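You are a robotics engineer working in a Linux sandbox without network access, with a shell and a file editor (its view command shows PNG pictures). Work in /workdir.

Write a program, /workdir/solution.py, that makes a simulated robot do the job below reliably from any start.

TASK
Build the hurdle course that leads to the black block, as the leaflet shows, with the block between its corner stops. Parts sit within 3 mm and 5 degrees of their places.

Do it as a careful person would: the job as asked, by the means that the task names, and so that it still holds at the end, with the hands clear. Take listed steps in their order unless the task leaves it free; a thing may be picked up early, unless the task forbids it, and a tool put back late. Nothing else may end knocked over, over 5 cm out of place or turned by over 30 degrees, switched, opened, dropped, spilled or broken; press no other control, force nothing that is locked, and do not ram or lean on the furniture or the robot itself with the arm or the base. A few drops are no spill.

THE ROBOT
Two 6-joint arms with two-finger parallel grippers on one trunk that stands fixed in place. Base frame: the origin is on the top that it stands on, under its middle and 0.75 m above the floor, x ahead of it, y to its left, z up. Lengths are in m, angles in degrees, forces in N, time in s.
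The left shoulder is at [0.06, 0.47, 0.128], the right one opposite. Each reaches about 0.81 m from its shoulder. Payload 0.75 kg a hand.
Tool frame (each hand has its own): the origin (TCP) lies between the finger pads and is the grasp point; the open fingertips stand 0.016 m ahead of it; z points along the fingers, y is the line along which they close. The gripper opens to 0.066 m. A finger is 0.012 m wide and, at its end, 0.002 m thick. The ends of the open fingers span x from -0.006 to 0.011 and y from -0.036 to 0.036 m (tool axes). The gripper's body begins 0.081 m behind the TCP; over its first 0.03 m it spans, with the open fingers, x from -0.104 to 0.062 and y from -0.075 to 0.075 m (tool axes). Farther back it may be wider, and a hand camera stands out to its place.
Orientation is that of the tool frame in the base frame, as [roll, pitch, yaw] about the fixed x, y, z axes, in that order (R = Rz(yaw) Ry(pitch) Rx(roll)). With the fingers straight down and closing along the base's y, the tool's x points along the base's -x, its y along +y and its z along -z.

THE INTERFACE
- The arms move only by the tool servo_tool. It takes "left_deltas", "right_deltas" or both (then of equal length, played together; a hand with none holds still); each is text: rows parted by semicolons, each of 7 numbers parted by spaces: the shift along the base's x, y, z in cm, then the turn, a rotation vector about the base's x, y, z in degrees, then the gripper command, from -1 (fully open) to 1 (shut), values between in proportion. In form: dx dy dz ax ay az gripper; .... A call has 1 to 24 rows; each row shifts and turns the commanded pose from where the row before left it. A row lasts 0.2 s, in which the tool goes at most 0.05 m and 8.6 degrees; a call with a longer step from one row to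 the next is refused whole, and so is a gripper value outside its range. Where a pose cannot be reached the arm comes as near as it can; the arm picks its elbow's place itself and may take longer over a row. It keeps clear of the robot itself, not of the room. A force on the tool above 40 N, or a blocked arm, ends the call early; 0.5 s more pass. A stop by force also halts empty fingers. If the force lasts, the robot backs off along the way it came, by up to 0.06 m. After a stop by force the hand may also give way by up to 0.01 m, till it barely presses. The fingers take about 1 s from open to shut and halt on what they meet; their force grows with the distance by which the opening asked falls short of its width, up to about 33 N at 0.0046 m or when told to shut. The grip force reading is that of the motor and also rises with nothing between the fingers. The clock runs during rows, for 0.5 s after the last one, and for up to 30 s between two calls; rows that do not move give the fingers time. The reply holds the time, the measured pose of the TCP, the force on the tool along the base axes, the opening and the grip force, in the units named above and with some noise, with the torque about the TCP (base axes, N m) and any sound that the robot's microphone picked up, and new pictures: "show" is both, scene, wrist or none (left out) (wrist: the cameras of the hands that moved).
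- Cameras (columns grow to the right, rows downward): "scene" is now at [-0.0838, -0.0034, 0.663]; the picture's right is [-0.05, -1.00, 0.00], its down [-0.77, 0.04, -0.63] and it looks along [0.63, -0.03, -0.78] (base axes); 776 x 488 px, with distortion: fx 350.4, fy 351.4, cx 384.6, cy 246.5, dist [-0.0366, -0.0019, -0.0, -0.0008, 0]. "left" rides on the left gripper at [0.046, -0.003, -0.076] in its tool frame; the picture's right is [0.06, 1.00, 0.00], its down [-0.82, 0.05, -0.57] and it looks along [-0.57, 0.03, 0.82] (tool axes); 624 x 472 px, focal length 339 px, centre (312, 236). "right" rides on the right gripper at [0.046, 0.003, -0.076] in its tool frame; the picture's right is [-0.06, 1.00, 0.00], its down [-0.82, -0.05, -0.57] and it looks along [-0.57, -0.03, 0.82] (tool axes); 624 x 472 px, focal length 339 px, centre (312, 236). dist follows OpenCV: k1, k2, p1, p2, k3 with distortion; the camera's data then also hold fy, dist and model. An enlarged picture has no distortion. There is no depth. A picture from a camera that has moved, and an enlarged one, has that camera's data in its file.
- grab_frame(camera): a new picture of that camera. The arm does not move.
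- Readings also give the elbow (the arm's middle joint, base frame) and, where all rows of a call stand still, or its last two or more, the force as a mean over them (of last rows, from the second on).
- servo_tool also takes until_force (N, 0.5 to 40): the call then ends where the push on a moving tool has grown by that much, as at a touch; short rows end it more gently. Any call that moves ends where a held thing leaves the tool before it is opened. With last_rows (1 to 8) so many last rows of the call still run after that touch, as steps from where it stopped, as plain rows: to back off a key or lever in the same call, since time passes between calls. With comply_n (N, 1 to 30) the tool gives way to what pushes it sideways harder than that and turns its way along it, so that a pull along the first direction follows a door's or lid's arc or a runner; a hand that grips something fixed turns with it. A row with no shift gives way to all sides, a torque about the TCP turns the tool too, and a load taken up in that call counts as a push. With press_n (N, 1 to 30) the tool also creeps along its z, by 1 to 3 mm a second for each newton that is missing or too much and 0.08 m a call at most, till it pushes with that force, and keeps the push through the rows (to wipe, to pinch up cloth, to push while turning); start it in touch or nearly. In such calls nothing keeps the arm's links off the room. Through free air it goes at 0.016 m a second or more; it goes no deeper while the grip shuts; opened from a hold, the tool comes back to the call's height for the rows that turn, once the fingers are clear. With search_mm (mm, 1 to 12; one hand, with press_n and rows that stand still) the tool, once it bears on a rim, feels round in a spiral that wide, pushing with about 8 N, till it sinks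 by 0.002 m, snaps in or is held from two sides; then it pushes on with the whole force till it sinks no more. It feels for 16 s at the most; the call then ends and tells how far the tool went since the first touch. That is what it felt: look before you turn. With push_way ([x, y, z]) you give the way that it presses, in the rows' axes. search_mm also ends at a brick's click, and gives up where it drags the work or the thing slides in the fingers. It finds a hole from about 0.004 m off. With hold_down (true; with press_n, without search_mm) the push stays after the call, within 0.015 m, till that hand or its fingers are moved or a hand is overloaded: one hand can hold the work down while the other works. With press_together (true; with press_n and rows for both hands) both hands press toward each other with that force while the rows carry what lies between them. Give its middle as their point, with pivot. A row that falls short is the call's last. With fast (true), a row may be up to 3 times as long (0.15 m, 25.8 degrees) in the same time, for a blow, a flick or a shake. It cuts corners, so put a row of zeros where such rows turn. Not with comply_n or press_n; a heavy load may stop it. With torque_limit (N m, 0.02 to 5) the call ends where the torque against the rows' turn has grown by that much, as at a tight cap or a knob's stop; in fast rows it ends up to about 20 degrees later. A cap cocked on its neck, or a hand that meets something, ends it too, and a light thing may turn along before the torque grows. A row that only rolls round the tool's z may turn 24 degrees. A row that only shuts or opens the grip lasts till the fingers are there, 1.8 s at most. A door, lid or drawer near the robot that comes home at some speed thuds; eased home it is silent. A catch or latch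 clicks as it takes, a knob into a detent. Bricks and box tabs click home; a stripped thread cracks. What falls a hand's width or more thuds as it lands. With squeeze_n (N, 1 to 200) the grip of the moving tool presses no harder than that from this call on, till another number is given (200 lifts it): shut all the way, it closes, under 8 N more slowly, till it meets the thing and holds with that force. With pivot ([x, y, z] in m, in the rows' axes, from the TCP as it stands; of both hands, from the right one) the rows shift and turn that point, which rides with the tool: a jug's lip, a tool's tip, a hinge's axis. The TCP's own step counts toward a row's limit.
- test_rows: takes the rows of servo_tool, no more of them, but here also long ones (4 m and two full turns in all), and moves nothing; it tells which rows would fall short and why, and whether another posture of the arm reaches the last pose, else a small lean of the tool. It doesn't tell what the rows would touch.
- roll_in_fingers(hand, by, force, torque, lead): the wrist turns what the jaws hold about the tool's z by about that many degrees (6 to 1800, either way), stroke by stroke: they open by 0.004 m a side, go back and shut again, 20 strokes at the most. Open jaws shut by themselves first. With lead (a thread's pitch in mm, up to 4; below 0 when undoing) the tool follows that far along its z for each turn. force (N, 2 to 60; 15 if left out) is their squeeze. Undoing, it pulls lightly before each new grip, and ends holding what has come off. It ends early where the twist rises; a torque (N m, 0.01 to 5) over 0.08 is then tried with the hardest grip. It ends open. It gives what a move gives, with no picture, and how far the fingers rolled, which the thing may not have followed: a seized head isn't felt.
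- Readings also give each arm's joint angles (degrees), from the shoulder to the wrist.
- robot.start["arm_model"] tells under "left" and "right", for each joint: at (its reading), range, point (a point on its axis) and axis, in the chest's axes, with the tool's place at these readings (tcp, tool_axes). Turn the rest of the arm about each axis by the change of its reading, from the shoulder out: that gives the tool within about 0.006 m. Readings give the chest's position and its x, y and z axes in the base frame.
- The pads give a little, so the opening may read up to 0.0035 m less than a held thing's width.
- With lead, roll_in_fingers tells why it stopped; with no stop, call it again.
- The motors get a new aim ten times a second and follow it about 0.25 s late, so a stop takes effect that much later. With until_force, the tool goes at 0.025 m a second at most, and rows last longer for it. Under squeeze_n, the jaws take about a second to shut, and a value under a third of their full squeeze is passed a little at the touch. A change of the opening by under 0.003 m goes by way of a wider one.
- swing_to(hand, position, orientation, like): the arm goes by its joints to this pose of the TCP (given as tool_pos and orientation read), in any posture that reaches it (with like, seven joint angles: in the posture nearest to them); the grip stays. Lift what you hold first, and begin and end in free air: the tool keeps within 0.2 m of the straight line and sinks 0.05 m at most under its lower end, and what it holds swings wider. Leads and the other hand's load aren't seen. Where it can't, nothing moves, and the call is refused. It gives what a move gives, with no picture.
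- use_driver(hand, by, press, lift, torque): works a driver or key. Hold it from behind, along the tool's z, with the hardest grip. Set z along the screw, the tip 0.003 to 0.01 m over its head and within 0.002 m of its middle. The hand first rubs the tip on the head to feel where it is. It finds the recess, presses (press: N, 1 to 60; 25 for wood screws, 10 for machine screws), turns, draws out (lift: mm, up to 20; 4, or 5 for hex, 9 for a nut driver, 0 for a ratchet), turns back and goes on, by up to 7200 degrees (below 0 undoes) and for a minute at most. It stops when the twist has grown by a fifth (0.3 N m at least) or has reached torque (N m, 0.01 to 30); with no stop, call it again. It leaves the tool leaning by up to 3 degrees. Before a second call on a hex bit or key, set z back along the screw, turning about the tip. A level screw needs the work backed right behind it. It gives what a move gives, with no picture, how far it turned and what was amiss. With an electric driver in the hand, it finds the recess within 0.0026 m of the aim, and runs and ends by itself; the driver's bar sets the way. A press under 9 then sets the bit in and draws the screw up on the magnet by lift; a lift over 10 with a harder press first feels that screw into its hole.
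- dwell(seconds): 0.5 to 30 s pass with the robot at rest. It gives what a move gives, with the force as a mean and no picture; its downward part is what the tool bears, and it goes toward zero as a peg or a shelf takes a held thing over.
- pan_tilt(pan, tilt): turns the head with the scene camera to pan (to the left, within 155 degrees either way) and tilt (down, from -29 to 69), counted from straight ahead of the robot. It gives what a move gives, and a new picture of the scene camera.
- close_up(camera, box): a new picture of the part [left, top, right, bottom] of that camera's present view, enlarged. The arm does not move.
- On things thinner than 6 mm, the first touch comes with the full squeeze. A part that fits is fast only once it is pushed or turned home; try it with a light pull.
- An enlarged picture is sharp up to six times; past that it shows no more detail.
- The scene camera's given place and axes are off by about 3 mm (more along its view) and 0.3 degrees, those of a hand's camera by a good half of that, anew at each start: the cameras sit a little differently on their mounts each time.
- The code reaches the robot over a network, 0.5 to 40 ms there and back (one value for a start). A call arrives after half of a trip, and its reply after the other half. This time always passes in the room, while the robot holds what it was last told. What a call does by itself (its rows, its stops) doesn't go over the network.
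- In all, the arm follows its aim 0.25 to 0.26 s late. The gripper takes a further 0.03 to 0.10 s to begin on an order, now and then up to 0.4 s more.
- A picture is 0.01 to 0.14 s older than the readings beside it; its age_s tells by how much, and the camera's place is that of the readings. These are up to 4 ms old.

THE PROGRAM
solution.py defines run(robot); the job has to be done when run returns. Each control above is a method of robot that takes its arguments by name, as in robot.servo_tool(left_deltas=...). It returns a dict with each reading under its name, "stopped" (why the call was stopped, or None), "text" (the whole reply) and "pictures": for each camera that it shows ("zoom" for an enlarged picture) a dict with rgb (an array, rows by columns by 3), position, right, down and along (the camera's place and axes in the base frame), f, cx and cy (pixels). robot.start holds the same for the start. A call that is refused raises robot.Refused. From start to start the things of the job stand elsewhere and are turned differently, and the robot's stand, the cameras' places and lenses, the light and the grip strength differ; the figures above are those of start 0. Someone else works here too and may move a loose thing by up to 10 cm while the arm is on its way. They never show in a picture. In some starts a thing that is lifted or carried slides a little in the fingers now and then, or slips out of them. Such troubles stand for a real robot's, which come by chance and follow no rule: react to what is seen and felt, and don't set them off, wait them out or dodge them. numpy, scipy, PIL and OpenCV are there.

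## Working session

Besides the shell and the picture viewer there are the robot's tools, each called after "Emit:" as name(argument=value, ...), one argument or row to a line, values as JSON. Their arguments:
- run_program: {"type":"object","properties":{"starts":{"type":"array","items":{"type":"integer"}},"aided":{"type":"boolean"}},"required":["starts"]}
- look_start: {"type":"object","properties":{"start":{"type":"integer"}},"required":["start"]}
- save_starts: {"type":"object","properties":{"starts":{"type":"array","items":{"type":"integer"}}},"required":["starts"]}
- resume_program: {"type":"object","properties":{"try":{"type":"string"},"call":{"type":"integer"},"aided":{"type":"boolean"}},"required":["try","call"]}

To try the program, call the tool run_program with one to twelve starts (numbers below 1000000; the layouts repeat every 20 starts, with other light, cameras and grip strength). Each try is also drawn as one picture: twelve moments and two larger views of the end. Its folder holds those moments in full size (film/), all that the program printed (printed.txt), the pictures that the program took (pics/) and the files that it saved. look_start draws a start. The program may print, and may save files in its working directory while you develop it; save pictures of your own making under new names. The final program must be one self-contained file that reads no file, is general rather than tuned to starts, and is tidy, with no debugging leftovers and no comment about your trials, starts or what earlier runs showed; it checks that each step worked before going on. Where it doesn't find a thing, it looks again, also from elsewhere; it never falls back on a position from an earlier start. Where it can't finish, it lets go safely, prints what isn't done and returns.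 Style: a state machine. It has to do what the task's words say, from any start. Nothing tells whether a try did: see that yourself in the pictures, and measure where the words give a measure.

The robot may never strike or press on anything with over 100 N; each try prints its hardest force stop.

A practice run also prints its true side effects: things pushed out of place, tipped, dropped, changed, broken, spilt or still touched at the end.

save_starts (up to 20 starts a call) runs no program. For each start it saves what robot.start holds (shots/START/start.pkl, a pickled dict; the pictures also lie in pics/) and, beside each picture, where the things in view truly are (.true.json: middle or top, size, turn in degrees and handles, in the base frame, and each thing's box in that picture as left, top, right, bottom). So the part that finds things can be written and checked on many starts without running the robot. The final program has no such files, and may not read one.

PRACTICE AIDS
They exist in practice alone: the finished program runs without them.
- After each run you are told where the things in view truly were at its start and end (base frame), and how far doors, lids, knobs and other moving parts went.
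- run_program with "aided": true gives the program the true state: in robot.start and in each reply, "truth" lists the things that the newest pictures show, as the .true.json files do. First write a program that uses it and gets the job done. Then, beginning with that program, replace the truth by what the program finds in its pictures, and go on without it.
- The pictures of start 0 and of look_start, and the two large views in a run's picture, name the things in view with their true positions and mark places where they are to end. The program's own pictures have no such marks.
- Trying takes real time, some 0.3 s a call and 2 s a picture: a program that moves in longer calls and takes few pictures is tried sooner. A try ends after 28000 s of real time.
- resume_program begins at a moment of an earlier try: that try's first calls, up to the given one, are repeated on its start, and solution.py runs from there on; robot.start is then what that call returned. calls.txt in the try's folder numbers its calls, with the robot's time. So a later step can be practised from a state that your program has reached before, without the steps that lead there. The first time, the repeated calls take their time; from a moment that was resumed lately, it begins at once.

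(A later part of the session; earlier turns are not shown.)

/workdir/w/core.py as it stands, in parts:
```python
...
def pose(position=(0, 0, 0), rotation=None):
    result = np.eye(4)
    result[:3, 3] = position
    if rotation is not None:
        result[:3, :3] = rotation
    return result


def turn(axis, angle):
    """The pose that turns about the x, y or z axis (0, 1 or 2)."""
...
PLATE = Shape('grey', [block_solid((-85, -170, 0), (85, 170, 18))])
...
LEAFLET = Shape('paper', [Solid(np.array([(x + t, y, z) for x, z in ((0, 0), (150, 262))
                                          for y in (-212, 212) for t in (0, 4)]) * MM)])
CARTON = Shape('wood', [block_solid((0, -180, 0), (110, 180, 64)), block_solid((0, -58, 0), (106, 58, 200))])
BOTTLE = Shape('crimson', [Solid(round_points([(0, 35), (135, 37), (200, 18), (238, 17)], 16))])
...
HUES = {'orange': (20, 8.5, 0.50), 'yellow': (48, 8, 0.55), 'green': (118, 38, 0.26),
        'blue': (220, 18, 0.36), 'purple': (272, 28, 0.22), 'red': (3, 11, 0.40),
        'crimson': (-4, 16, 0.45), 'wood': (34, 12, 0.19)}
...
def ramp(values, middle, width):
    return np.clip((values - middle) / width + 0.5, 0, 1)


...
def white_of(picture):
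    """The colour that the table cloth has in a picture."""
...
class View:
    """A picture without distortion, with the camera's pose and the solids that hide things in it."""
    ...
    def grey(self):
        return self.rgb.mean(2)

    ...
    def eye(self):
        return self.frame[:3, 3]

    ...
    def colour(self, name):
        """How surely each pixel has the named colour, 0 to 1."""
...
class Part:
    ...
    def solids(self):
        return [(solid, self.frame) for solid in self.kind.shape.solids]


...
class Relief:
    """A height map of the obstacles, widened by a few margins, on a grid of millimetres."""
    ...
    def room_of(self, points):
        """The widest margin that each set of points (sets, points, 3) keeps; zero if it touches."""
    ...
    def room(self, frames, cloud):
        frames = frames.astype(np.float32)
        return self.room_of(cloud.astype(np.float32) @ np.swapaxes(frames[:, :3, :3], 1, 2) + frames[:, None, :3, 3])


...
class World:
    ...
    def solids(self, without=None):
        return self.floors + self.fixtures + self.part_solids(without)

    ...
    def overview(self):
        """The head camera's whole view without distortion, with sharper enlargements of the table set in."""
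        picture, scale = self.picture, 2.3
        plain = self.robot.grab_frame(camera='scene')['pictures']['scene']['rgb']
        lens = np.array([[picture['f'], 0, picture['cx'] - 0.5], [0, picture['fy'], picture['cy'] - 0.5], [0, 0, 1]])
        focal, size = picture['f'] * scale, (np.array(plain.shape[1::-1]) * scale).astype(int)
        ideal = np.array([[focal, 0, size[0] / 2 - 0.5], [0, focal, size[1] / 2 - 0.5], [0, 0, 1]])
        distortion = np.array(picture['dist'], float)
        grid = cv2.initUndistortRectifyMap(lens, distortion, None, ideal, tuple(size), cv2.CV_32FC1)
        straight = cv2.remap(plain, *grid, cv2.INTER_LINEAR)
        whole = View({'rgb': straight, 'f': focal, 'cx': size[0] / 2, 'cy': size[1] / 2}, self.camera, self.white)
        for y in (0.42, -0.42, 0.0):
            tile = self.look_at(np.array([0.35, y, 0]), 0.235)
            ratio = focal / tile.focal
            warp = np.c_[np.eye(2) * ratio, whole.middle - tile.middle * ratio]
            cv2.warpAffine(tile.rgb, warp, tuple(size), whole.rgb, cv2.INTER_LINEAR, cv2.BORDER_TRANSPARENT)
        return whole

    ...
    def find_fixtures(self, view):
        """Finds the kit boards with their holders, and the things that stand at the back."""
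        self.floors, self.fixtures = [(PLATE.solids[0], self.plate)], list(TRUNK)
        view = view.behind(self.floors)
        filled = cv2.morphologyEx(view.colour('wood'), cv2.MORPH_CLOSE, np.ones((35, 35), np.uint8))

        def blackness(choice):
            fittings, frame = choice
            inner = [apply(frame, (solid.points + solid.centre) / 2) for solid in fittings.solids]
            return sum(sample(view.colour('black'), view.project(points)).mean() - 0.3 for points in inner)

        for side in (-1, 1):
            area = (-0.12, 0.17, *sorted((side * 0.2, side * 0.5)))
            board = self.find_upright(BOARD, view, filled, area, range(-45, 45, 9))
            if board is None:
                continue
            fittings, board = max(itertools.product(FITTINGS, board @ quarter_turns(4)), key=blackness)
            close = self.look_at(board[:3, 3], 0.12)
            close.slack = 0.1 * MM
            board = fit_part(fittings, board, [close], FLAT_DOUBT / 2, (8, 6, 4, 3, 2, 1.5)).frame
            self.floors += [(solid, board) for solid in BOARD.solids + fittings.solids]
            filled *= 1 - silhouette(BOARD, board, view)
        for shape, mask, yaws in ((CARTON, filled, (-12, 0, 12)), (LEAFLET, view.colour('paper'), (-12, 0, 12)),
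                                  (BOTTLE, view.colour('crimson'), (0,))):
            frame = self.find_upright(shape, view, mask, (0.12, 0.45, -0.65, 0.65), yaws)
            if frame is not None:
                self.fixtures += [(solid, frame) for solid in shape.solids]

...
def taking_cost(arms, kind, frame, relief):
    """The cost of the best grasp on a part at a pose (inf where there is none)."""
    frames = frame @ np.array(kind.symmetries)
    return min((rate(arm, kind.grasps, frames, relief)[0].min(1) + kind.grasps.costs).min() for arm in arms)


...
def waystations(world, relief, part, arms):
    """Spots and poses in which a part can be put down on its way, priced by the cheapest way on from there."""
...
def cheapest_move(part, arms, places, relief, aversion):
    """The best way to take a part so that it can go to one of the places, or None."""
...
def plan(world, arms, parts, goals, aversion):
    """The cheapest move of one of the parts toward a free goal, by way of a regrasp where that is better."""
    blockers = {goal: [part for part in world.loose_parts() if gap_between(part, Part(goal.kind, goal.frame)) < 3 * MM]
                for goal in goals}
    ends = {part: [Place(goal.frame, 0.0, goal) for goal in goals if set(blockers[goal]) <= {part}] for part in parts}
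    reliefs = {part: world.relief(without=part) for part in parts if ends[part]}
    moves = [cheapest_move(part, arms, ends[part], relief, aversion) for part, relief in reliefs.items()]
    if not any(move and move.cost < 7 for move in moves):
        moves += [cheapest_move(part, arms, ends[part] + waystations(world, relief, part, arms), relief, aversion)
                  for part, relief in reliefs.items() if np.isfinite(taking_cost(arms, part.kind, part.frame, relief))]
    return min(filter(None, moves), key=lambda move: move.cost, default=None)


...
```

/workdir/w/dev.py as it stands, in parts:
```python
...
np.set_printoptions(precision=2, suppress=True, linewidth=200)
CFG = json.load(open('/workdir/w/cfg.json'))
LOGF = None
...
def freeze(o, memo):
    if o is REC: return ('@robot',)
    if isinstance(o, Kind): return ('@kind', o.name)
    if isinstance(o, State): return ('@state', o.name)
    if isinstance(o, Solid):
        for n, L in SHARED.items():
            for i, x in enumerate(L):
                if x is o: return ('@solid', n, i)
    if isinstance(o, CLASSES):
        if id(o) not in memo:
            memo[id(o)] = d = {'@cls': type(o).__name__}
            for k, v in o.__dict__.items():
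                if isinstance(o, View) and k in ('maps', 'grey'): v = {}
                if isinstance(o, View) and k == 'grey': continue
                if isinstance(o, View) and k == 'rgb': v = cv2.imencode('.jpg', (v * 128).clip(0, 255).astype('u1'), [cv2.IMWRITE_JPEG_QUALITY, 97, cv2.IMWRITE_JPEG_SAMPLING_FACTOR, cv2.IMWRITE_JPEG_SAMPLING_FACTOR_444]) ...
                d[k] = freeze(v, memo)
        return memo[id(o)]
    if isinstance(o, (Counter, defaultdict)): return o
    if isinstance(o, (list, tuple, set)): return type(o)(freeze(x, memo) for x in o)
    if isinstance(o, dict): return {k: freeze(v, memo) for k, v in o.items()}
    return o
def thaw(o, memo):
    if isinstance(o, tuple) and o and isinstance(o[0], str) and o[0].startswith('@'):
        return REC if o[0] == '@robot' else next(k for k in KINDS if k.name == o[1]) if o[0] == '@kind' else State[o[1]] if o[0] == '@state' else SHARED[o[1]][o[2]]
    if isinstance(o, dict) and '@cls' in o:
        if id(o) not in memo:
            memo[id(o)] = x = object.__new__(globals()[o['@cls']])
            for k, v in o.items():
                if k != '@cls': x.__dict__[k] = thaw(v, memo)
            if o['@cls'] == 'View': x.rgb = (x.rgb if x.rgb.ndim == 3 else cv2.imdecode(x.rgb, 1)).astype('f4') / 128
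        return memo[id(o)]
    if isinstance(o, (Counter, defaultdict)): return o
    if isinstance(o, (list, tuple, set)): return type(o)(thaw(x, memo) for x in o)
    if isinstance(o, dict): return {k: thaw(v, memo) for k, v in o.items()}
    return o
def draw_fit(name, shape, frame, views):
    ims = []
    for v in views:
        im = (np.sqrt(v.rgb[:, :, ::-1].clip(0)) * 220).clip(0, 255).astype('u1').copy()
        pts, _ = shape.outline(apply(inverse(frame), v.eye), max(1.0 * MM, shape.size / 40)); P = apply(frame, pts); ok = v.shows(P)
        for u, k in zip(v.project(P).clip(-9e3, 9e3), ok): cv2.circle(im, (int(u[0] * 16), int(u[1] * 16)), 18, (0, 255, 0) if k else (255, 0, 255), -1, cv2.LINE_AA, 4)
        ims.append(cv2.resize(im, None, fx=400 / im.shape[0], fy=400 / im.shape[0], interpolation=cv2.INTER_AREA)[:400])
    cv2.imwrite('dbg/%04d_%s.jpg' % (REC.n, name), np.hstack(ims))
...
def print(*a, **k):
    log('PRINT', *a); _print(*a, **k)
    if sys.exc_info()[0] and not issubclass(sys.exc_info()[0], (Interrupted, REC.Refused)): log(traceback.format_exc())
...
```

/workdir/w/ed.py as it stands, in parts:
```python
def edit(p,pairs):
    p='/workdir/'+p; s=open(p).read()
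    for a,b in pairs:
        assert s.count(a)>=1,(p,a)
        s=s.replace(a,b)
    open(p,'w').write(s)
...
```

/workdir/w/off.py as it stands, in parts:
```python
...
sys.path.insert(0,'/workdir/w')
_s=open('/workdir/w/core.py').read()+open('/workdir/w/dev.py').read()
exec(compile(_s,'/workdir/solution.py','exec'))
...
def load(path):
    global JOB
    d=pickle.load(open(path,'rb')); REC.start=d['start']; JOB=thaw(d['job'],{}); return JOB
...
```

```bash
cd /workdir && for d in runs/029* runs/028*; do echo -n "$(basename $d) $(stat -c %y $d/solution.py | cut -c12-19); "; done; echo; cat src/c_vision.py
```

```text
029_start140 06:15:29; 029_start141 06:14:48; 029_start142 06:14:45; 029_start143 06:15:23; 029_start144 06:14:36; 029_start145 06:14:43; 028_start132 05:46:57; 028_start134 05:47:28; 028_start136 05:47:25; 028_start137 05:46:58; 028_start138 05:47:01; 028_start139 05:46:54; 


# ---------------------------------------------------------------- pictures

HUES = {'orange': (20, 8.5, 0.50), 'yellow': (48, 8, 0.55), 'green': (118, 38, 0.26),
        'blue': (220, 18, 0.36), 'purple': (272, 28, 0.22), 'red': (3, 11, 0.40),
        'crimson': (-4, 16, 0.45), 'wood': (34, 12, 0.19)}
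GLARE = 0.4  # pixels by which a light background eats into a part's edge


def sample(image, pixels):
    """Bilinear samples of an image at pixels (..., 2); zero outside it."""
    flat = pixels.reshape(-1, 2).astype(np.float32)
    padded = np.vstack([flat, np.zeros((-len(flat) % 1024, 2), np.float32)]).reshape(-1, 1024, 2)
    values = cv2.remap(image, padded, None, cv2.INTER_LINEAR, borderMode=cv2.BORDER_CONSTANT)
    return values.reshape((-1,) + image.shape[2:])[:len(flat)].reshape(pixels.shape[:-1] + image.shape[2:])


def ramp(values, middle, width):
    return np.clip((values - middle) / width + 0.5, 0, 1)


def told_pose(picture):
    """The camera's pose as the robot tells it."""
    u, _, v = np.linalg.svd(np.stack([picture['right'], picture['down'], picture['along']], 1))
    return pose(picture['position'], u @ v)


def white_of(picture):
    """The colour that the table cloth has in a picture."""
    pixels = picture['rgb'].reshape(-1, 3).astype(np.float32)
    pale = pixels[(pixels.max(1) > 70) & (pixels.max(1) < 252) & (pixels.min(1) > 0.62 * pixels.max(1))]
    if len(pale) < 500:
        return np.full(3, 180.0)
    return np.median(pale / pale.mean(1, keepdims=True), 0) * np.percentile(pale.mean(1), 90)


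def enlarged(robot, camera, picture, frame, point, half_width):
    """A new picture of what lies within half_width (m) of a point, for a camera at a pose with a picture's lens."""
    size = np.array(picture['rgb'].shape[1::-1])
    local = apply(inverse(frame), point)
    depth = max(local[2], 0.03)
    flat = local[:2] / depth
    first, second = picture.get('dist', (0, 0))[:2]
    distorted = flat * (1 + first * (flat @ flat) + second * (flat @ flat) ** 2)
    half = size * np.clip(half_width * picture['f'] / depth / size[1], 1 / 12, 0.499)
    middle = np.clip(distorted * picture['f'] + (picture['cx'], picture['cy']), half, size - half)
    box = [round(value) for value in (*(middle - half), *(middle + half))]
    return robot.close_up(camera=camera, box=box)['pictures']['zoom']


class View:
    """A picture without distortion, with the camera's pose and the solids that hide things in it."""

    def __init__(self, picture, frame, white, screens=(), slack=0.2 * MM):
        self.rgb = cv2.GaussianBlur(picture['rgb'].astype(np.float32), (0, 0), 0.8) / np.float32(white)
        self.focal, self.middle = picture['f'], np.array([picture['cx'], picture['cy']]) - 0.5
        self.frame, self.screens, self.slack = frame, list(screens), slack
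        self.height, self.width = self.rgb.shape[:2]
        self.maps = {}

    @cached_property
    def grey(self):
        return self.rgb.mean(2)

    def behind(self, screens):
        """The same view with more solids that hide things."""
        view = copy.copy(self)
        view.screens = self.screens + screens
        return view

    @property
    def eye(self):
        return self.frame[:3, 3]

    def pixels_of(self, local):
        return local[..., :2] / np.maximum(local[..., 2:], 1e-3) * self.focal + self.middle

    def project(self, points):
        return self.pixels_of(apply(inverse(self.frame), points))

    def ground(self, pixels, height):
        """The points at a height that the pixels show."""
        flat = (np.asarray(pixels, float) - self.middle) / self.focal
        rays = np.concatenate([flat, np.ones_like(flat[..., :1])], -1) @ self.frame[:3, :3].T
        return self.eye + rays * ((height - self.eye[2]) / np.minimum(rays[..., 2:], -1e-3))

    def scale_at(self, point):
        """Pixels to the metre at a point."""
        return self.focal / max((point - self.eye) @ self.frame[:3, 2], 0.02)

    def shows(self, points, border=3, margin=1.0 * MM):
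        """Which points lie in the picture and not behind a screen."""
        local = apply(inverse(self.frame), points)
        pixels = self.pixels_of(local)
        seen = (local[:, 2] > 0.015) & (pixels > border).all(1)
        seen &= (pixels < np.array([self.width, self.height]) - 1 - border).all(1)
        lengths = np.linalg.norm(points - self.eye, axis=1)
        rays = (points - self.eye) / lengths[:, None]
        for solid, frame in self.screens:
            centre = apply(frame, solid.centre) - self.eye
            if (centre @ centre - (rays @ centre) ** 2 < (solid.size + margin) ** 2).any():
                into = inverse(frame)
                entry = solid.pierced(apply(into, self.eye), apply(into, points), margin)
                seen &= (1 - entry) * lengths < 2.5 * MM
        return seen

    def colour(self, name):
        """How surely each pixel has the named colour, 0 to 1."""
        if name not in self.maps:
            if 'hsv' not in self.maps:
                self.maps['hsv'] = cv2.cvtColor(self.rgb, cv2.COLOR_RGB2HSV)
            hue, saturation, value = cv2.split(self.maps['hsv'])
            if name == 'black':
                sure = ramp(-value, -0.36, 0.14) * ramp(-saturation * value, -0.075, 0.04)
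            elif name == 'paper':
                sure = cv2.morphologyEx(ramp(value, 0.42, 0.15) * ramp(-saturation, -0.2, 0.1),
                                        cv2.MORPH_CLOSE, np.ones((41, 41), np.uint8))
            else:
                middle, spread, least = HUES[name]
                sure = ramp(-abs((hue - middle + 180) % 360 - 180), -spread, spread * 0.5)
                sure = sure * ramp(saturation, least, 0.14) * ramp(saturation * value, 0.045, 0.03)
            self.maps[name] = sure.astype(np.float32)
        return self.maps[name]


def across(view, points, outward):
    """Pixels of points and the unit directions in the picture that lead outward from them."""
    pixels = view.project(points)
    along = view.project(points + np.cross(outward, unit(points - view.eye)) * 1e-4) - pixels
    normals = unit(along[:, ::-1] * [-1, 1])
    out = view.project(points + outward * 1e-4) - pixels
    return pixels, normals * np.sign((normals * out).sum(1))[:, None]


def profiles(image, pixels, normals, offsets):
    lines = pixels[:, None] + normals[:, None] * offsets[..., None]
    sideways = (normals[:, ::-1] * [-1, 1])[:, None]
    return sum(sample(image, lines + sideways * k) for k in (-1, 0, 1)) / 3


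def summit(values, index):
    """The fraction of a step by which each row's peak lies beside its index."""
    rows = np.arange(len(values))
    before, at, after = values[rows, index - 1], values[rows, index], values[rows, index + 1]
    return np.clip(0.5 * (before - after) / np.minimum(before - 2 * at + after, -1e-9), -1, 1)


def colour_edges(view, colour, pixels, normals, reach):
    """Offsets along the normals to where a colour ends, and which of them were found."""
    band = int(np.clip(reach / 3, 3, 8))
    steps = np.arange(-np.ceil(reach) - band, np.ceil(reach) + band + 1)
    sums = np.cumsum(profiles(view.colour(colour), pixels, normals, steps[None]), 1)
    inside = (sums[:, band:-band] - sums[:, :-2 * band]) / band
    drop = inside - (sums[:, 2 * band:] - sums[:, band:-band]) / band
    places = steps[band:-band] + 0.5
    best = (drop * np.exp(-0.5 * (places / reach) ** 2)).argmax(1)
    found = drop[np.arange(len(best)), best] > 0.4
    fine = places[best][:, None] + np.arange(-4, 4.1, 0.5)
    colours = profiles(view.rgb, pixels, normals, fine)
    contrast = np.linalg.norm(colours[:, 4:] - colours[:, :-4], axis=2)
    peak = contrast[:, 1:-1].argmax(1) + 1
    offsets = fine[np.arange(len(peak)), peak + 2] + 0.5 * summit(contrast, peak) + GLARE
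    ends = pixels + normals * offsets[:, None]
    found &= (ends > 5).all(1) & (ends < np.array([view.width, view.height]) - 6).all(1)
    return offsets, found


def pixel_gradients(view, points, normals):
    """How many pixels each point moves along its normal for a metre's shift in the outer frame."""
    local = apply(inverse(view.frame), points)
    slope = np.c_[normals, -(normals * local[:, :2]).sum(1) / local[:, 2]] * (view.focal / local[:, 2:])
    return slope @ view.frame[:3, :3].T


# ---------------------------------------------------------------- fitting a part's outline

WIDE_REACHES, FINE_REACHES = (4, 3, 2, 1.2, 0.8, 0.6), (1.5, 1.2, 0.8, 0.6)  # how far off, in mm, edges are sought


@dataclass
class Fit:
    """A fitted pose; for each view, how many outline points should show and how many of them lie on an edge."""
    frame: np.ndarray
    counts: np.ndarray
    hits: np.ndarray

    @property
    def match(self):
        return self.hits.sum() / max(self.counts.sum(), 1)

    @property
    def matches(self):
        return self.hits / np.maximum(self.counts, 1)


def outline_evidence(shape, frame, view, shift, reach):
    """Outline points of the posed shape that a view shows, and the edges found near them."""
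    points, outward = shape.outline(apply(inverse(frame), view.eye), max(1.2 * MM, shape.size / 25))
    placed = apply(frame, points)
    seen = view.shows(placed, border=6)
    if seen.sum() < 4:
        return None
    points, placed = points[seen], placed[seen]
    pixels, normals = across(view, placed, outward[seen] @ frame[:3, :3].T)
    scale = view.focal / apply(inverse(view.frame), placed)[:, 2]
    pixels = pixels + shift * scale[:, None]
    offsets, found = colour_edges(view, shape.colour, pixels, normals, max(reach * np.median(scale), 2))
    return points, pixels + normals * offsets[:, None], normals, scale, found


def fit_part(shape, guess, views, sigma, reaches=WIDE_REACHES):
    """Fits a shape's pose to its outline in the views, each of which may be shifted by about its slack;
    sigma is the doubt about the guess."""
    frame, doubt = guess, np.diag(np.square(sigma))
    if shape.axis is not None:
        twist = np.r_[guess[:3, shape.axis], 0, 0, 0]
        twist = np.outer(twist, twist)
        doubt = (np.eye(6) - twist) @ doubt @ (np.eye(6) - twist) + twist * shape.twist ** 2
    stiffness = block_diag(np.linalg.inv(doubt), *(np.eye(2) / view.slack ** 2 for view in views))
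    shifts, (hits, counts) = np.zeros((len(views), 2)), np.zeros((2, len(views)), int)
    for reach in np.array(reaches) * MM:
        evidence = [outline_evidence(shape, frame, view, shift, reach) for view, shift in zip(views, shifts)]
        for _ in range(3):
            normal = stiffness.copy()
            pull = stiffness @ np.r_[difference(frame, guess, shape.centre), -shifts.ravel()]
            for number, (view, seen) in enumerate(zip(views, evidence)):
                if seen is None:
                    hits[number] = counts[number] = 0
                    continue
                points, ends, normals, scale, found = seen
                placed = apply(frame, points)
                gap = ((ends - view.project(placed)) * normals).sum(1) / scale - normals @ shifts[number]
                slope = pixel_gradients(view, placed, normals) / scale[:, None]
                rows = np.c_[np.cross(placed - apply(frame, shape.centre), slope), slope,
                             np.kron(np.eye(len(views))[number], normals)]
                trust = np.where(found, 1 / (1 + (gap / (0.35 * reach)) ** 2), 0)
                trust *= min(1.0, 30 / len(gap)) / (0.15 * MM) ** 2
                normal += rows.T @ (rows * trust[:, None])
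                pull += rows.T @ (trust * gap)
                hits[number], counts[number] = (found & (abs(gap) < 0.55 * MM + 1 / scale)).sum(), len(gap)
            step = np.linalg.solve(normal, pull)
            frame, shifts = nudged(frame, step[:6], shape.centre), shifts + step[6:].reshape(-1, 2)
    return Fit(frame, counts, hits)


def silhouette(shape, frame, view, zoom=1.0, origin=(0, 0), size=None):
    """The mask of the posed shape's coloured pieces, in a window of the view."""
    mask = np.zeros(size or (view.height, view.width), np.uint8)
    for solid, corners in zip(shape.solids, shape.corners):
        if solid.coloured:
            pixels = np.clip((view.project(apply(frame, corners)) - origin) * zoom, -4000, 4000)
            cv2.fillConvexPoly(mask, cv2.convexHull((pixels * 16).astype(np.int32)), 1, shift=4)
    return mask


def match_silhouettes(shape, view, frames, mask, wander):
    """Slides each posed silhouette over a colour mask; gives (score, moved pose), best first."""
    centre = apply(frames[0], shape.centre)
    scale = view.scale_at(centre)
    zoom = min(1.0, 1 / (scale * max(0.7 * MM, shape.size / 40)))
    half = int(shape.size * 1.25 * scale * zoom) + 4
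    spare = int(wander * scale * zoom) + 1
    middle = view.project(centre)
    warp = np.c_[np.eye(2) * zoom, half + spare - middle * zoom]
    window = cv2.warpAffine(cv2.GaussianBlur(mask, (0, 0), 0.4 / zoom), warp, (2 * (half + spare) + 1,) * 2)
    scored = []
    for frame in frames:
        point = apply(frame, shape.centre)
        body = silhouette(shape, frame, view, zoom, view.project(point) - half / zoom, (2 * half + 1,) * 2)
        halo = cv2.dilate(body, np.ones((7, 7), np.uint8))
        inside = cv2.matchTemplate(window, body.astype(np.float32), cv2.TM_CCORR)
        around = cv2.matchTemplate(window, halo.astype(np.float32), cv2.TM_CCORR)
        _, score, _, place = cv2.minMaxLoc(inside / (body.sum() + 1.5 * (around - inside) + 1))
        there = view.ground(middle + (np.array(place) - spare) / zoom, point[2])
        scored.append((score, shifted(frame, there - point)))
    return sorted(scored, key=lambda entry: -entry[0])


# ---------------------------------------------------------------- the plate as a gauge

def plate_marks():
    """Edge points of the plate's holes and print, their outward directions and their mark's number."""
    square = np.array([(-1, -1), (1, -1), (1, 1), (-1, 1)])
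    polygons = [np.array(hole) + square * HOLE_HALF for hole in HOLES]
    polygons += [np.array([0, 121.47 - 14.02 * k]) + square * [1.08, 3.94] for k in range(13)]
    polygons += [np.array([(6.66, -59.8), (-6.66, -59.8), (0, -73.56)])]
    points, outward, numbers = [], [], []
    for number, polygon in enumerate(polygons):
        for start, end in zip(polygon, np.roll(polygon, -1, 0)):
            length = np.linalg.norm(end - start)
            for share in (0.2, 0.4, 0.6, 0.8) if length > 10 else (0.3, 0.7) if length > 5 else (0.5,):
                points.append([*(start + (end - start) * share) * MM, PLATE_TOP])
                outward.append([(end - start)[1] / length, (start - end)[0] / length, 0])
                numbers.append(number)
    return np.array(points), np.array(outward), np.array(numbers)


MARK_POINTS, MARK_OUTWARD, MARK_NUMBERS = plate_marks()


def mark_edges(view, plate, reach):
    """The plate's mark points that a view shows, with the dark-to-light edges found near them."""
    points = apply(plate, MARK_POINTS)
    pixels = view.project(points)
    along = view.project(points + np.cross(UP, MARK_OUTWARD) @ plate[:3, :3].T * 1e-4) - pixels
    normals = unit(along[:, ::-1] * [-1, 1])
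    normals *= np.sign((normals * (view.project(points + MARK_OUTWARD @ plate[:3, :3].T * 1e-4)
                                   - pixels)).sum(1))[:, None]
    steps = np.arange(-reach - 2, reach + 2.01, 0.5)
    grey = profiles(view.grey, pixels, normals, steps[None])
    rise, places = grey[:, 4:] - grey[:, :-4], steps[2:-2]
    best = (rise * np.exp(-0.5 * (places / reach) ** 2))[:, 1:-1].argmax(1) + 1
    rows = np.arange(len(best))
    found = rise[rows, best] > np.maximum(0.12 * grey[rows, best + 4], 0.03)
    found &= rise[rows, best] >= np.maximum(rise[rows, best - 1], rise[rows, best + 1])
    seen = view.shows(points, border=reach + 3, margin=1.5 * MM)
    ends = pixels + normals * (places[best] + 0.5 * summit(rise, best))[:, None]
    return seen, seen & found, ends, normals


@dataclass
class Sighting:
    """A camera pose measured on the plate; weight is the inverse covariance of its difference()."""
    frame: np.ndarray
    weight: np.ndarray
    count: int
    match: float


def sight_plate(views, plate, sigma, reaches=(8, 5, 3, 2, 2)):
    """Measures the pose of a camera from its views of the plate. The views keep their old pose."""
    prior = frame = views[0].frame
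    stiffness = np.diag(1 / np.square(sigma))
    points = apply(plate, MARK_POINTS)
    for reach in reaches:
        for view in views:
            view.frame = frame
        evidence = [mark_edges(view, plate, reach) for view in views]
        for _ in range(3):
            weight, pull, count = np.zeros((6, 6)), np.zeros(6), 0
            for view, (_, found, ends, normals) in zip(views, evidence):
                view.frame = frame
                gap = ((ends - view.project(points)) * normals).sum(1)[found]
                slope = -pixel_gradients(view, points[found], normals[found])
                rows = np.c_[np.cross(points[found] - view.eye, slope), slope]
                trust = 1 / (1 + (gap / (0.25 * reach)) ** 2) / 0.6 ** 2
                weight += rows.T @ (rows * trust[:, None])
                pull += rows.T @ (trust * gap)
                count += int((abs(gap) < 1).sum())
            frame = nudged(frame, np.linalg.solve(weight + stiffness,
                                                  pull + stiffness @ difference(frame, prior)))
    for view in views:
        view.frame = prior
    return Sighting(frame, weight, count, count / max(sum(seen.sum() for seen, *_ in evidence), 1))


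def darkness(view, width):
    """How much darker than its surroundings each pixel is, for marks under width pixels wide."""
    around = cv2.morphologyEx(view.grey, cv2.MORPH_CLOSE, np.ones((width, width), np.uint8))
    return (np.clip((around - view.grey) / (around + 0.03) - 0.1, 0, 0.3) * (around > 0.22)).astype(np.float32)


def mark_probes():
    """Points in and just outside the plate's marks, with weights that reward dark marks."""
    points = np.vstack([MARK_POINTS - MARK_OUTWARD * np.where(MARK_NUMBERS < len(HOLES), 2.5, 1)[:, None] * MM,
                        MARK_POINTS + MARK_OUTWARD * 4.5 * MM])
    return points[::2], np.repeat([1.0, -1.0], len(MARK_POINTS))[::2]


def search_camera(view, plate, sigma, rng):
    """A rough camera pose, near the view's, that puts the plate's marks on dark spots."""
    probes, weights = mark_probes()
    local = apply(inverse(view.frame), apply(plate, probes))
    dark = darkness(view, 45)
    steps = rng.normal(size=(4000, 6)) * sigma
    for stage, blur in enumerate((4, 3, 2, 1.5, 1)):
        moved = local @ spin(steps[:, :3]).transpose(0, 2, 1) + steps[:, None, 3:]
        scores = sample(cv2.GaussianBlur(dark, (0, 0), blur), view.pixels_of(moved)) @ weights
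        best = steps[np.argsort(-scores)[:25]]
        steps = np.vstack([best, np.repeat(best, 40, 0) + rng.normal(size=(1000, 6)) * sigma * 0.3 * 0.7 ** stage])
    return view.frame @ inverse(pose(best[0, 3:], spin(best[0, :3])))
```

```bash
cd /workdir && sed -n 76,172p src/e_world.py; sed -n 298,388p src/e_world.py
```

```text
        window = self.heights[low[0]:high[0], low[1]:high[1]]
        np.maximum(window, (np.where(top > bottom, top, 0).clip(0) / self.LEVEL + 0.5).astype(np.uint16), out=window)

    def cells(self, points):
        cells = ((points[..., :2] - self.CORNER.astype(np.float32)) / np.float32(MM) + 0.5).astype(np.int32)
        return cells[..., 0].clip(0, self.CELLS[0] - 1) * self.CELLS[1] + cells[..., 1].clip(0, self.CELLS[1] - 1)

    def heights_under(self, points):
        return self.maps[2].ravel()[self.cells(points)] * self.LEVEL

    def room_of(self, points):
        """The widest margin that each set of points (sets, points, 3) keeps; zero if it touches."""
        levels = np.full(len(points), len(self.OVERHEAD))
        cells, heights = self.cells(points).ravel(), points[..., 2].ravel()
        near = np.arange(len(cells))
        for level in reversed(range(len(self.OVERHEAD))):
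            near = near[heights[near] < self.maps[level + 1].ravel()[cells[near]] * self.LEVEL + self.OVERHEAD[level]]
            levels[near // points.shape[1]] = level
        return self.MARGINS[levels]

    def room(self, frames, cloud):
        frames = frames.astype(np.float32)
        return self.room_of(cloud.astype(np.float32) @ np.swapaxes(frames[:, :3, :3], 1, 2) + frames[:, None, :3, 3])


def resting_doubt(kind, frame, height=4 * MM):
    """How far a guessed pose of a loose part may be off; upright parts stand straight."""
    tilt = 0.04 if kind is BAR else 0.005 if frame[2, 2] > 0.995 else 0.12
    return np.r_[tilt, tilt, 0.2, 0.01, 0.01, height]


def unsteadiness(kind, frame):
    """How unlikely a part is to stay in a pose, 0 to 1."""
    ups = (frame @ np.array(kind.symmetries))[:, 2, :3]
    return ramp(np.arccos(min((ups @ np.array(kind.rests).T).max(), 1)), 20 * DEG, 15 * DEG)


def overlap(shape, frame, view):
    """How well the posed shape's silhouette covers its colour in a view, 0 to 1."""
    return match_silhouettes(shape, view, [frame], view.colour(shape.colour), 0)[0][0]


def fit_again(part, guess, view):
    """Fits a part to a new view, and to its first one too if it hasn't moved since; gives the fit's merit with it."""
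    shape, sigma, reaches = part.kind.shape, resting_doubt(part.kind, guess, MM), (6, *WIDE_REACHES)
    alone = both = fit_part(shape, guess, [view], sigma, reaches)
    if part.view is not None and alone.match > 0.3:
        both = fit_part(shape, guess, [view, part.view], sigma, reaches)
    agree = both.matches[0] > alone.match - 0.12 and both.matches[-1] > 0.45
    fit = both if agree else alone
    return alone.match + both.match + overlap(shape, alone.frame, view) - 0.5 * unsteadiness(part.kind, fit.frame), fit


def fit_alike(kind, guess, views, sigma, reaches=WIDE_REACHES):
    """The fit from a guess, unless a pose that looks much like it fits clearly better."""
    fits = [fit_part(kind.shape, guess @ like, views, sigma, reaches) for like in kind.lookalikes]
    return max(fits, key=lambda fit: fit.match + 0.04 * (fit is fits[0]))


def fit_held(kind, held, views):
    """The pose of a part between the fingers. It counts as having slid or swung only where that fits clearly better."""
    def best_of(fits, lead):
        return max(fits, key=lambda fit: fit.match * fit.hits.sum() ** 0.3 * (lead if fit is fits[0] else 1))

    shape = kind.shape
    fit = best_of([fit_part(shape, held, views, HELD_DOUBT, reaches) for reaches in (FINE_REACHES, WIDE_REACHES)], 1.1)
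    if fit.match < 0.7:
        guesses = [nudged(held, np.r_[0, tilt * DEG, 0, x * MM, 0, z * MM], inverse(held)[:3, 3])
                   for tilt in (-25, -12, 0, 12, 25) for x in (-7, 0, 7) for z in (-6, 0, 6, 12)]
        others = [fit_part(shape, guess, views, HELD_DOUBT * (1, 2, 1, 2, 1, 2)) for guess in guesses]
        fit = best_of([fit] + others, 1.2)
    if kind is CONE:
        return best_of([fit_part(shape, fit.frame @ turn(2, twist * DEG), views, HELD_DOUBT / 2, FINE_REACHES)
                        for twist in (0, 15, -15, 30, -30, 45)], 1.04)
    return fit_alike(kind, fit.frame, views, HELD_DOUBT, FINE_REACHES)


class World:
    """The plate, the fixtures and the parts, as the head camera finds them."""

    def __init__(self, robot):
        self.robot = robot
        self.plate = self.picture = self.camera = self.white = None
        self.floors, self.fixtures, self.parts, self.goals = [], [], [], []

    def solids(self, without=None):
        return self.floors + self.fixtures + self.part_solids(without)

    def part_solids(self, without):
        return [entry for part in self.parts if part is not without for entry in part.solids]

    def relief(self, without=None):
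        """The obstacles; a part that hasn't been examined counts as all that it might be."""
        cube = box_points((-1.5, -1.5, -1.5), (1.5, 1.5, 1.5))
        return Relief(self.solids(without) + [(Solid(cube * part.kind.shape.size), pose(part.centre))
                                              for part in self.parts if not part.examined and part is not without])

        """All resting poses of a kind that put its centre where a view shows a point."""
        pixel, guesses = view.project(point), []
        floor = self.floor_under(view.ground(pixel, 0.02)[None])[0]
        for frame in kind.resting_turns:
            centre = apply(frame, kind.shape.centre)
            guesses.append(shifted(frame, view.ground(pixel, floor + centre[2] - kind.shape.lowest(frame)) - centre))
        return guesses

    def likely_poses(self, kind, view, point, wander):
        """Resting poses, unlike each other, that look like what a view shows near a point."""
        shape, frames = kind.shape, []
        for score, frame in match_silhouettes(shape, view, self.lying_guesses(kind, view, point),
                                              view.colour(shape.colour), wander):
            twins = frame @ np.array(kind.symmetries)
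            if score > 0.3 and sum(abs(other[2, 2] - frame[2, 2]) < 0.01 for other in frames) < 6:
                if not any(turned_alike(twins, other, 1.5 * kind.yaw_step * DEG).any() for other in frames):
                    frames.append(frame)
        return [self.settled(shape, frame, unit(view.eye - point)) for frame in frames[:14]]

    def identify(self, kind, view, point):
        """The part of a kind that a view shows near a point, or None."""
        fits = [fit_part(kind.shape, guess, [view], resting_doubt(kind, guess))
                for guess in self.likely_poses(kind, view, point, 0.012)]
        fits = [fit for fit in fits if fit.match > 0.42 and fit.hits.sum() >= 15]
        if not fits:
            return None
        frame = max(fits, key=lambda fit: fit.match + overlap(kind.shape, fit.frame, view)
                    - 0.3 * unsteadiness(kind, fit.frame)).frame
        return Part(kind, self.settled(kind.shape, frame, unit(view.eye - point)), view, examined=False)

    def mask_out(self, view, kind, but=None):
        """Takes the known parts of a kind out of a view's colour map."""
        for part in self.parts:
            if part.kind is kind and part is not but:
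                view.colour(kind.shape.colour)[silhouette(kind.shape, part.frame, view) > 0] = 0

    def remeasure(self, part, view):
        """Refines a part's pose with a close view from the hand; False if that doesn't show the part."""
        kind, shape = part.kind, part.kind.shape
        self.mask_out(view, kind, but=part)
        frame = self.settled(shape, part.frame, unit(view.eye - part.centre))
        if abs(frame[2, 3] - part.frame[2, 3]) > 4 * MM:
            frame = part.frame
        found = [fit_again(part, frame @ like, view) for like in kind.lookalikes]
        if found[0][1].matches[0] < 0.8 or not part.examined:
            guesses = self.likely_poses(kind, view, part.centre, max(0.02, shape.size / 2))
            found += [fit_again(part, guess, view) for guess in guesses]
        _, fit = max(found, key=lambda entry: entry[0] + 0.05 * (entry is found[0]))
        if fit.matches[0] < 0.45 or fit.hits[0] < 20:
            return False
        part.frame = fit.frame
        return True

    def unexplained(self, kind, view):
        """Points of the kind's colour in a view, with their extent, that no known thing accounts for; biggest first."""
        shape = kind.shape
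        known = np.zeros((view.height, view.width), np.uint8)
        for part in self.parts:
            if part.kind is kind:
                known |= silhouette(shape, part.frame, view)
        mask = view.colour(shape.colour) * (1 - cv2.dilate(known, np.ones((7, 7), np.uint8)))
        thin = np.ones((13, 13) if kind is BLOCK else (3, 3), np.uint8)
        blobs = cv2.morphologyEx(np.uint8(mask > 0.5), cv2.MORPH_OPEN, thin)
        _, _, boxes, middles = cv2.connectedComponentsWithStats(blobs)
        spots = []
        for box, middle in sorted(zip(boxes[1:], middles[1:]), key=lambda entry: -entry[0][4]):
            point = view.ground(middle, 0.02)
            scale = view.scale_at(point)
            least = 0.0025 if kind is BLOCK else 0.00006
            if least < box[4] / scale ** 2 < 0.03 and np.linalg.norm(point - self.plate[:3, 3]) < SEARCH_RANGE:
                spots.append((point, max(box[2:4]) / scale))
        return mask, spots

    def find_part(self, kind, view, look_at):
        """Finds one more part of a kind in a wide view, takes a close look at it and adds it."""
        mask, spots = self.unexplained(kind, view)
        view = view.behind(self.fixtures)
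        for point, extent in spots:
            wander = kind.shape.size if kind is BAR else max(extent / 2, 0.01)
            score, frame = match_silhouettes(kind.shape, view, self.lying_guesses(kind, view, point), mask, wander)[0]
            centre = apply(frame, kind.shape.centre)
            if score > 0.3 and view.shows(apply(frame, kind.shape.cloud)).mean() > 0.3:
                close = look_at(centre, kind.shape.size * 1.2, self.solids())
                self.mask_out(close, kind)
                part = self.identify(kind, close, centre)
                if part:
                    self.parts.append(part)
                    return True
        return False

    def coverage(self, part, view):
```

Emit:
run_program(
  starts=[150],
)

```text
start 150: the program ran to its end; ended at 1029 s after 698 calls; force stops 0; side effects: none; picture: runs/031_start150/film.png
truly, at the start (base frame, m): corner stop middle [0.41, -0.117, 0.007], turned 85.0 degrees; corner stop middle [0.418, -0.306, 0.023], turned -90.0 degrees; corner stop middle [0.418, -0.37, 0.023], turned -90.0 degrees; block middle [0.431, 0.069, 0.038], turned 27.0 degrees; hurdle post middle [0.359, 0.448, 0.067], turned -84.0 degrees; hurdle post middle [0.289, 0.44, 0.067], turned -84.0 degrees; striped bar middle [0.244, -0.197, 0.014], turned 68.0 degrees; hurdle post middle [0.368, 0.364, 0.053], turned -84.0 degrees; hurdle post middle [0.298, 0.356, 0.053], turned -84.0 degrees; striped bar middle [0.285, -0.29, 0.02], turned -90.0 degrees; hurdle post middle [0.46, 0.459, 0.03], turned -9.0 degrees; hurdle post middle [0.239, 0.356, 0.038], turned -22.0 degrees; striped bar middle [0.297, -0.512, 0.006], turned -94.0 degrees; course plate middle [0.28, 0.0, 0.009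], turned -90.0 degrees; course parts board middle [0.283, 0.354, 0.01], turned -84.0 degrees; cardboard obstacle middle [0.569, -0.07, 0.1], turned -88.0 degrees
truly, at the end (base frame, m): corner stop middle [0.331, -0.083, 0.021], turned 180.0 degrees; corner stop middle [0.229, -0.084, 0.021], turned -90.0 degrees; corner stop middle [0.229, -0.133, 0.021], turned 1.0 degrees; block middle [0.28, -0.108, 0.056], turned -90.0 degrees; hurdle post middle [0.221, -0.024, 0.065], turned -90.0 degrees; hurdle post middle [0.339, -0.024, 0.065], turned -90.0 degrees; striped bar middle [0.28, -0.024, 0.124], turned 90.0 degrees; hurdle post middle [0.339, 0.036, 0.051], turned -90.0 degrees; hurdle post middle [0.221, 0.036, 0.051], turned -90.0 degrees; striped bar middle [0.28, 0.036, 0.096], turned -90.0 degrees; hurdle post middle [0.339, 0.096, 0.037], turned -90.0 degrees; hurdle post middle [0.221, 0.096, 0.037], turned -90.0 degrees; striped bar middle [0.28, 0.096, 0.068], turned -90.0 degrees; start cone middle [0.28, 0.142, 0.03], turned 91.0 degrees
truly, parts that move: cardboard flap turns from 0 (shut) to 150 (open) degrees: -0 at the start, -0 to -0 on the way, -0 at the end; right table drawer slides from 0 (shut) to 330 (open) mm: 0 at the start, 0 to 0 on the way, 0 at the end
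```

```bash
cd /workdir && head -1 runs/031_start150/log.txt; python -c "
import json
for k,v in json.load(open('runs/031_start150/mem.json')).items(): print(k,v)"; grep "== done" runs/031_start150/log.txt | awk '{printf "%s ", $NF}'; echo; python - <<'E'
import cv2,glob,collections
print(collections.Counter((f.split('_',3)[-1].split('/')[-1][4:],cv2.imread(f).shape) for f in glob.glob('/workdir/runs/031_start150/pics/*.png')).most_common(8))
E
```

```text
[   0    0] mem at start [90, 44, 46, 97, 0] {'OPENBLAS_NUM_THREADS': '1', 'OMP_NUM_THREADS': '1'} 2
overview [441, 68, 3.3, 20]
find_plate [164, 31, 0.8, 1]
find_fixtures [250, 88, 2.3, 1]
gather [441, 208, 12.6, 19]
survey [441, 317, 22.9, 19]
relief [441, 0, 0.3, 235]
viewing_poses [440, 1, 4.4, 28]
find_path [441, 0, 0.3, 91]
search_camera [400, 1, 0.6, 6]
remeasure [440, 0, 21.1, 37]
cheapest_move [441, 0, 12.7, 53]
plan [441, 1, 27.5, 19]
choose [441, 1, 27.7, 20]
inspect [440, 0, 10.9, 19]
measure_held [440, 0, 25.0, 49]
carry [440, 0, 8.1, 17]
free_spots [440, 0, 0.0, 3]
waystations [440, 1, 17.1, 3]
rss [394, 337, 57]
all 441
366 382 382 382 383 383 383 383 383 383 383 383 383 383 383 383 383 384 337 337 
[(('.png', (487, 776, 3)), 143), (('.png', (472, 624, 3)), 132), (('t.png', (472, 624, 3)), 35), (('e.png', (488, 776, 3)), 22)]
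```

```bash
cd /workdir && cp -r src w/src_bak_0810 && grep -n "\.rgb\|\.grey\|'paper'\|\.maps\[" src/*.py | cut -c1-170 && python - <<'E'
import sys
sys.path.insert(0,'/workdir/w')
from ed import *
edit('src/c_vision.py',[
("GLARE = 0.4  # pixels by which a light background eats into a part's edge\n",
 "GLARE = 0.4  # pixels by which a light background eats into a part's edge\nWHITE_LEVEL = 4096\n"),
("""    values = cv2.remap(image, padded, None, cv2.INTER_LINEAR, borderMode=cv2.BORDER_CONSTANT)
""","""    values = cv2.remap(image, padded, None, cv2.INTER_LINEAR, borderMode=cv2.BORDER_CONSTANT).astype(np.float32)
"""),
('''def told_pose(picture):
''','''def closed(image, width):
    """The image with its dark gaps under width pixels wide filled in."""
    return cv2.morphologyEx(image, cv2.MORPH_CLOSE, np.ones((width, width), np.uint8))


def sureness(rgb, name):
    """How surely each pixel has the named colour, 0 to 1."""
    hue, saturation, value = cv2.split(cv2.cvtColor(np.float32(rgb) / WHITE_LEVEL, cv2.COLOR_RGB2HSV))
    if name == 'black':
        return ramp(-value, -0.36, 0.14) * ramp(-saturation * value, -0.075, 0.04)
    if name == 'paper':
        return ramp(value, 0.42, 0.15) * ramp(-saturation, -0.2, 0.1)
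    middle, spread, least = HUES[name]
    sure = ramp(-abs((hue - middle + 180) % 360 - 180), -spread, spread * 0.5)
    return sure * ramp(saturation, least, 0.14) * ramp(saturation * value, 0.045, 0.03)


def told_pose(picture):
'''),
("""        self.rgb = cv2.GaussianBlur(picture['rgb'].astype(np.float32), (0, 0), 0.8) / np.float32(white)
""","""        self.rgb = cv2.GaussianBlur(cv2.transform(np.uint16(picture['rgb']), np.diag(WHITE_LEVEL / white)), (0, 0), 0.8)
"""),
("        return self.rgb.mean(2)\n","        return self.rgb.mean(2, np.float32) / WHITE_LEVEL\n"),
('''        """How surely each pixel has the named colour, 0 to 1."""
        if name not in self.maps:
            if 'hsv' not in self.maps:
                self.maps['hsv'] = cv2.cvtColor(self.rgb, cv2.COLOR_RGB2HSV)
            hue, saturation, value = cv2.split(self.maps['hsv'])
            if name == 'black':
                sure = ramp(-value, -0.36, 0.14) * ramp(-saturation * value, -0.075, 0.04)
            elif name == 'paper':
                sure = cv2.morphologyEx(ramp(value, 0.42, 0.15) * ramp(-saturation, -0.2, 0.1),
                                        cv2.MORPH_CLOSE, np.ones((41, 41), np.uint8))
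            else:
                middle, spread, least = HUES[name]
                sure = ramp(-abs((hue - middle + 180) % 360 - 180), -spread, spread * 0.5)
                sure = sure * ramp(saturation, least, 0.14) * ramp(saturation * value, 0.045, 0.03)
            self.maps[name] = sure.astype(np.float32)
        return self.maps[name]
''','''        """The map of a colour. To spare memory it is made in strips, and only the latest one is kept."""
        if name not in self.maps:
            self.maps.clear()
            self.maps[name] = np.vstack([sureness(strip, name) for strip in np.array_split(self.rgb, 24)])
        return self.maps[name]
'''),
("    around = cv2.morphologyEx(view.grey, cv2.MORPH_CLOSE, np.ones((width, width), np.uint8))\n","    around = closed(view.grey, width)\n"),
])
edit('src/e_world.py',[
("cv2.morphologyEx(view.colour('wood'), cv2.MORPH_CLOSE, np.ones((35, 35), np.uint8))","closed(view.colour('wood'), 35)"),
("""        for shape, mask, yaws in ((CARTON, filled, (-12, 0, 12)), (LEAFLET, view.colour('paper'), (-12, 0, 12)),
                                  (BOTTLE, view.colour('crimson'), (0,))):
""","""        for shape, mask, yaws in ((CARTON, filled, (-12, 0, 12)),
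                                  (LEAFLET, closed(view.colour('paper'), 41), (-12, 0, 12)),
                                  (BOTTLE, view.colour('crimson'), (0,))):
"""),
("""        frames = frames.astype(np.float32)
        return self.room_of(cloud.astype(np.float32) @ np.swapaxes(frames[:, :3, :3], 1, 2) + frames[:, None, :3, 3])
""","""        \"\"\"The widest margin that a cloud of points keeps at each pose.\"\"\"
        cloud, batches = np.float32(cloud), np.array_split(np.float32(frames), len(frames) * len(cloud) // 100000 + 1)
        return np.concatenate([self.room_of(cloud @ np.swapaxes(batch[:, :3, :3], 1, 2) + batch[:, None, :3, 3])
                               for batch in batches])
"""),
("""        grid = cv2.initUndistortRectifyMap(lens, distortion, None, ideal, tuple(size), cv2.CV_32FC1)
        straight = cv2.remap(plain, *grid, cv2.INTER_LINEAR)
""","""        straight = cv2.remap(plain, *cv2.initUndistortRectifyMap(lens, distortion, None, ideal, tuple(size), cv2.CV_32F),
                             cv2.INTER_LINEAR)
"""),
])
edit('src/f_plan.py',[
("""    reliefs = {part: world.relief(without=part) for part in parts if ends[part]}
    moves = [cheapest_move(part, arms, ends[part], relief, aversion) for part, relief in reliefs.items()]
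    if not any(move and move.cost < 7 for move in moves):
        moves += [cheapest_move(part, arms, ends[part] + waystations(world, relief, part, arms), relief, aversion)
                  for part, relief in reliefs.items() if np.isfinite(taking_cost(arms, part.kind, part.frame, relief))]
""","""    parts = [part for part in parts if ends[part]]
    moves = [cheapest_move(part, arms, ends[part], world.relief(without=part), aversion) for part in parts]
    for part in [] if any(move and move.cost < 7 for move in moves) else parts:
        relief = world.relief(without=part)
        if np.isfinite(taking_cost(arms, part.kind, part.frame, relief)):
            places = ends[part] + waystations(world, relief, part, arms)
            moves.append(cheapest_move(part, arms, places, relief, aversion))
"""),
])
s=open('w/dev.py').read()
s=s.replace("(v * 128).clip(0, 255)","(v / 32).clip(0, 255)").replace("x.rgb = (x.rgb if x.rgb.ndim == 3 else cv2.imdecode(x.rgb, 1)).astype('f4') / 128","x.rgb = cv2.imdecode(x.rgb, 1).astype('u2') * 32").replace("np.sqrt(v.rgb[:, :, ::-1].clip(0))","np.sqrt(v.rgb[:, :, ::-1] / 4096)").replace("round(o[2] + time.process_time() - t, 1)","round(o[2] + time.process_time() - t, 3)")
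open('w/dev.py','w').write(s)
E
awk 'length>120 {print FILENAME": "FNR}' src/*.py; cat w/src_bak_0810/*.py > w/core_old.py; python w/build.py dev; python - <<'E'
import sys, glob, cv2, numpy as np, time
sys.path.insert(0,'/workdir/w')
import core as N, core_old as O
for f in sorted(glob.glob('/workdir/runs/031_start150/pics/*.png'))[5:300:60]:
    rgb=cv2.imread(f)[...,::-1].copy(); p=dict(rgb=rgb,f=300,cx=1,cy=1); w=O.white_of(p)
    a,b=O.View(p,np.eye(4),w),N.View(p,np.eye(4),w)
    d=[abs(a.colour(c)-(N.closed(b.colour(c),41) if c=='paper' else b.colour(c))) for c in list(O.HUES)+['black','paper']]
    print(b.rgb.dtype,b.grey.dtype,b.colour('red').dtype,'rgb %.4f grey %.4f'%(abs(a.rgb-b.rgb/4096).max(),abs(a.grey-b.grey).max()),'maps max %.3f mean %.6f'%(max(x.max() for x in d),max(x.mean() for x in d)))
R=N.Relief([(N.PLATE.solids[0],np.eye(4))]); Q=O.Relief([(O.PLATE.solids[0],np.eye(4))])
rng=np.random.default_rng(0); T=np.array([N.pose(rng.uniform(0,.2,3))@N.turn(1,3) for _ in range(900)])
print((R.room(T,N.BODY_CLOUD)==Q.room(T,O.BODY_CLOUD)).all(), R.room(T[:0],N.BODY_CLOUD), R.room(T[:1],N.BODY_CLOUD), len(N.BODY_CLOUD))
E
```

```text
src/b_kit.py:48:LEAFLET = Shape('paper', [Solid(np.array([(x + t, y, z) for x, z in ((0, 0), (150, 262))
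src/c_vision.py:56:        self.rgb = cv2.GaussianBlur(picture['rgb'].astype(np.float32), (0, 0), 0.8) / np.float32(white)
src/c_vision.py:59:        self.height, self.width = self.rgb.shape[:2]
src/c_vision.py:64:        return self.rgb.mean(2)
src/c_vision.py:112:                self.maps['hsv'] = cv2.cvtColor(self.rgb, cv2.COLOR_RGB2HSV)
src/c_vision.py:113:            hue, saturation, value = cv2.split(self.maps['hsv'])
src/c_vision.py:116:            elif name == 'paper':
src/c_vision.py:123:            self.maps[name] = sure.astype(np.float32)
src/c_vision.py:124:        return self.maps[name]
src/c_vision.py:160:    colours = profiles(view.rgb, pixels, normals, fine)
src/c_vision.py:311:    grey = profiles(view.grey, pixels, normals, steps[None])
src/c_vision.py:360:    around = cv2.morphologyEx(view.grey, cv2.MORPH_CLOSE, np.ones((width, width), np.uint8))
src/c_vision.py:361:    return (np.clip((around - view.grey) / (around + 0.03) - 0.1, 0, 0.3) * (around > 0.22)).astype(np.float32)
src/e_world.py:62:            self.maps.append(cv2.dilate(self.maps[-1], disc if radius > 1 else np.ones((3, 3), np.uint8)))
src/e_world.py:84:        return self.maps[2].ravel()[self.cells(points)] * self.LEVEL
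src/e_world.py:92:            near = near[heights[near] < self.maps[level + 1].ravel()[cells[near]] * self.LEVEL + self.OVERHEAD[level]]
src/e_world.py:211:            cv2.warpAffine(tile.rgb, warp, tuple(size), whole.rgb, cv2.INTER_LINEAR, cv2.BORDER_TRANSPARENT)
src/e_world.py:289:        for shape, mask, yaws in ((CARTON, filled, (-12, 0, 12)), (LEAFLET, view.colour('paper'), (-12, 0, 12)),
src/e_world.py: 206
2386 lines
uint16 float32 float32 rgb 0.0002 grey 0.0002 maps max 0.044 mean 0.000115
uint16 float32 float32 rgb 0.0002 grey 0.0002 maps max 0.046 mean 0.000055
uint16 float32 float32 rgb 0.0002 grey 0.0002 maps max 0.042 mean 0.000079
uint16 float32 float32 rgb 0.0002 grey 0.0002 maps max 0.040 mean 0.000236
uint16 float32 float32 rgb 0.0002 grey 0.0002 maps max 0.017 mean 0.000202
True [] [0.012] 728
```

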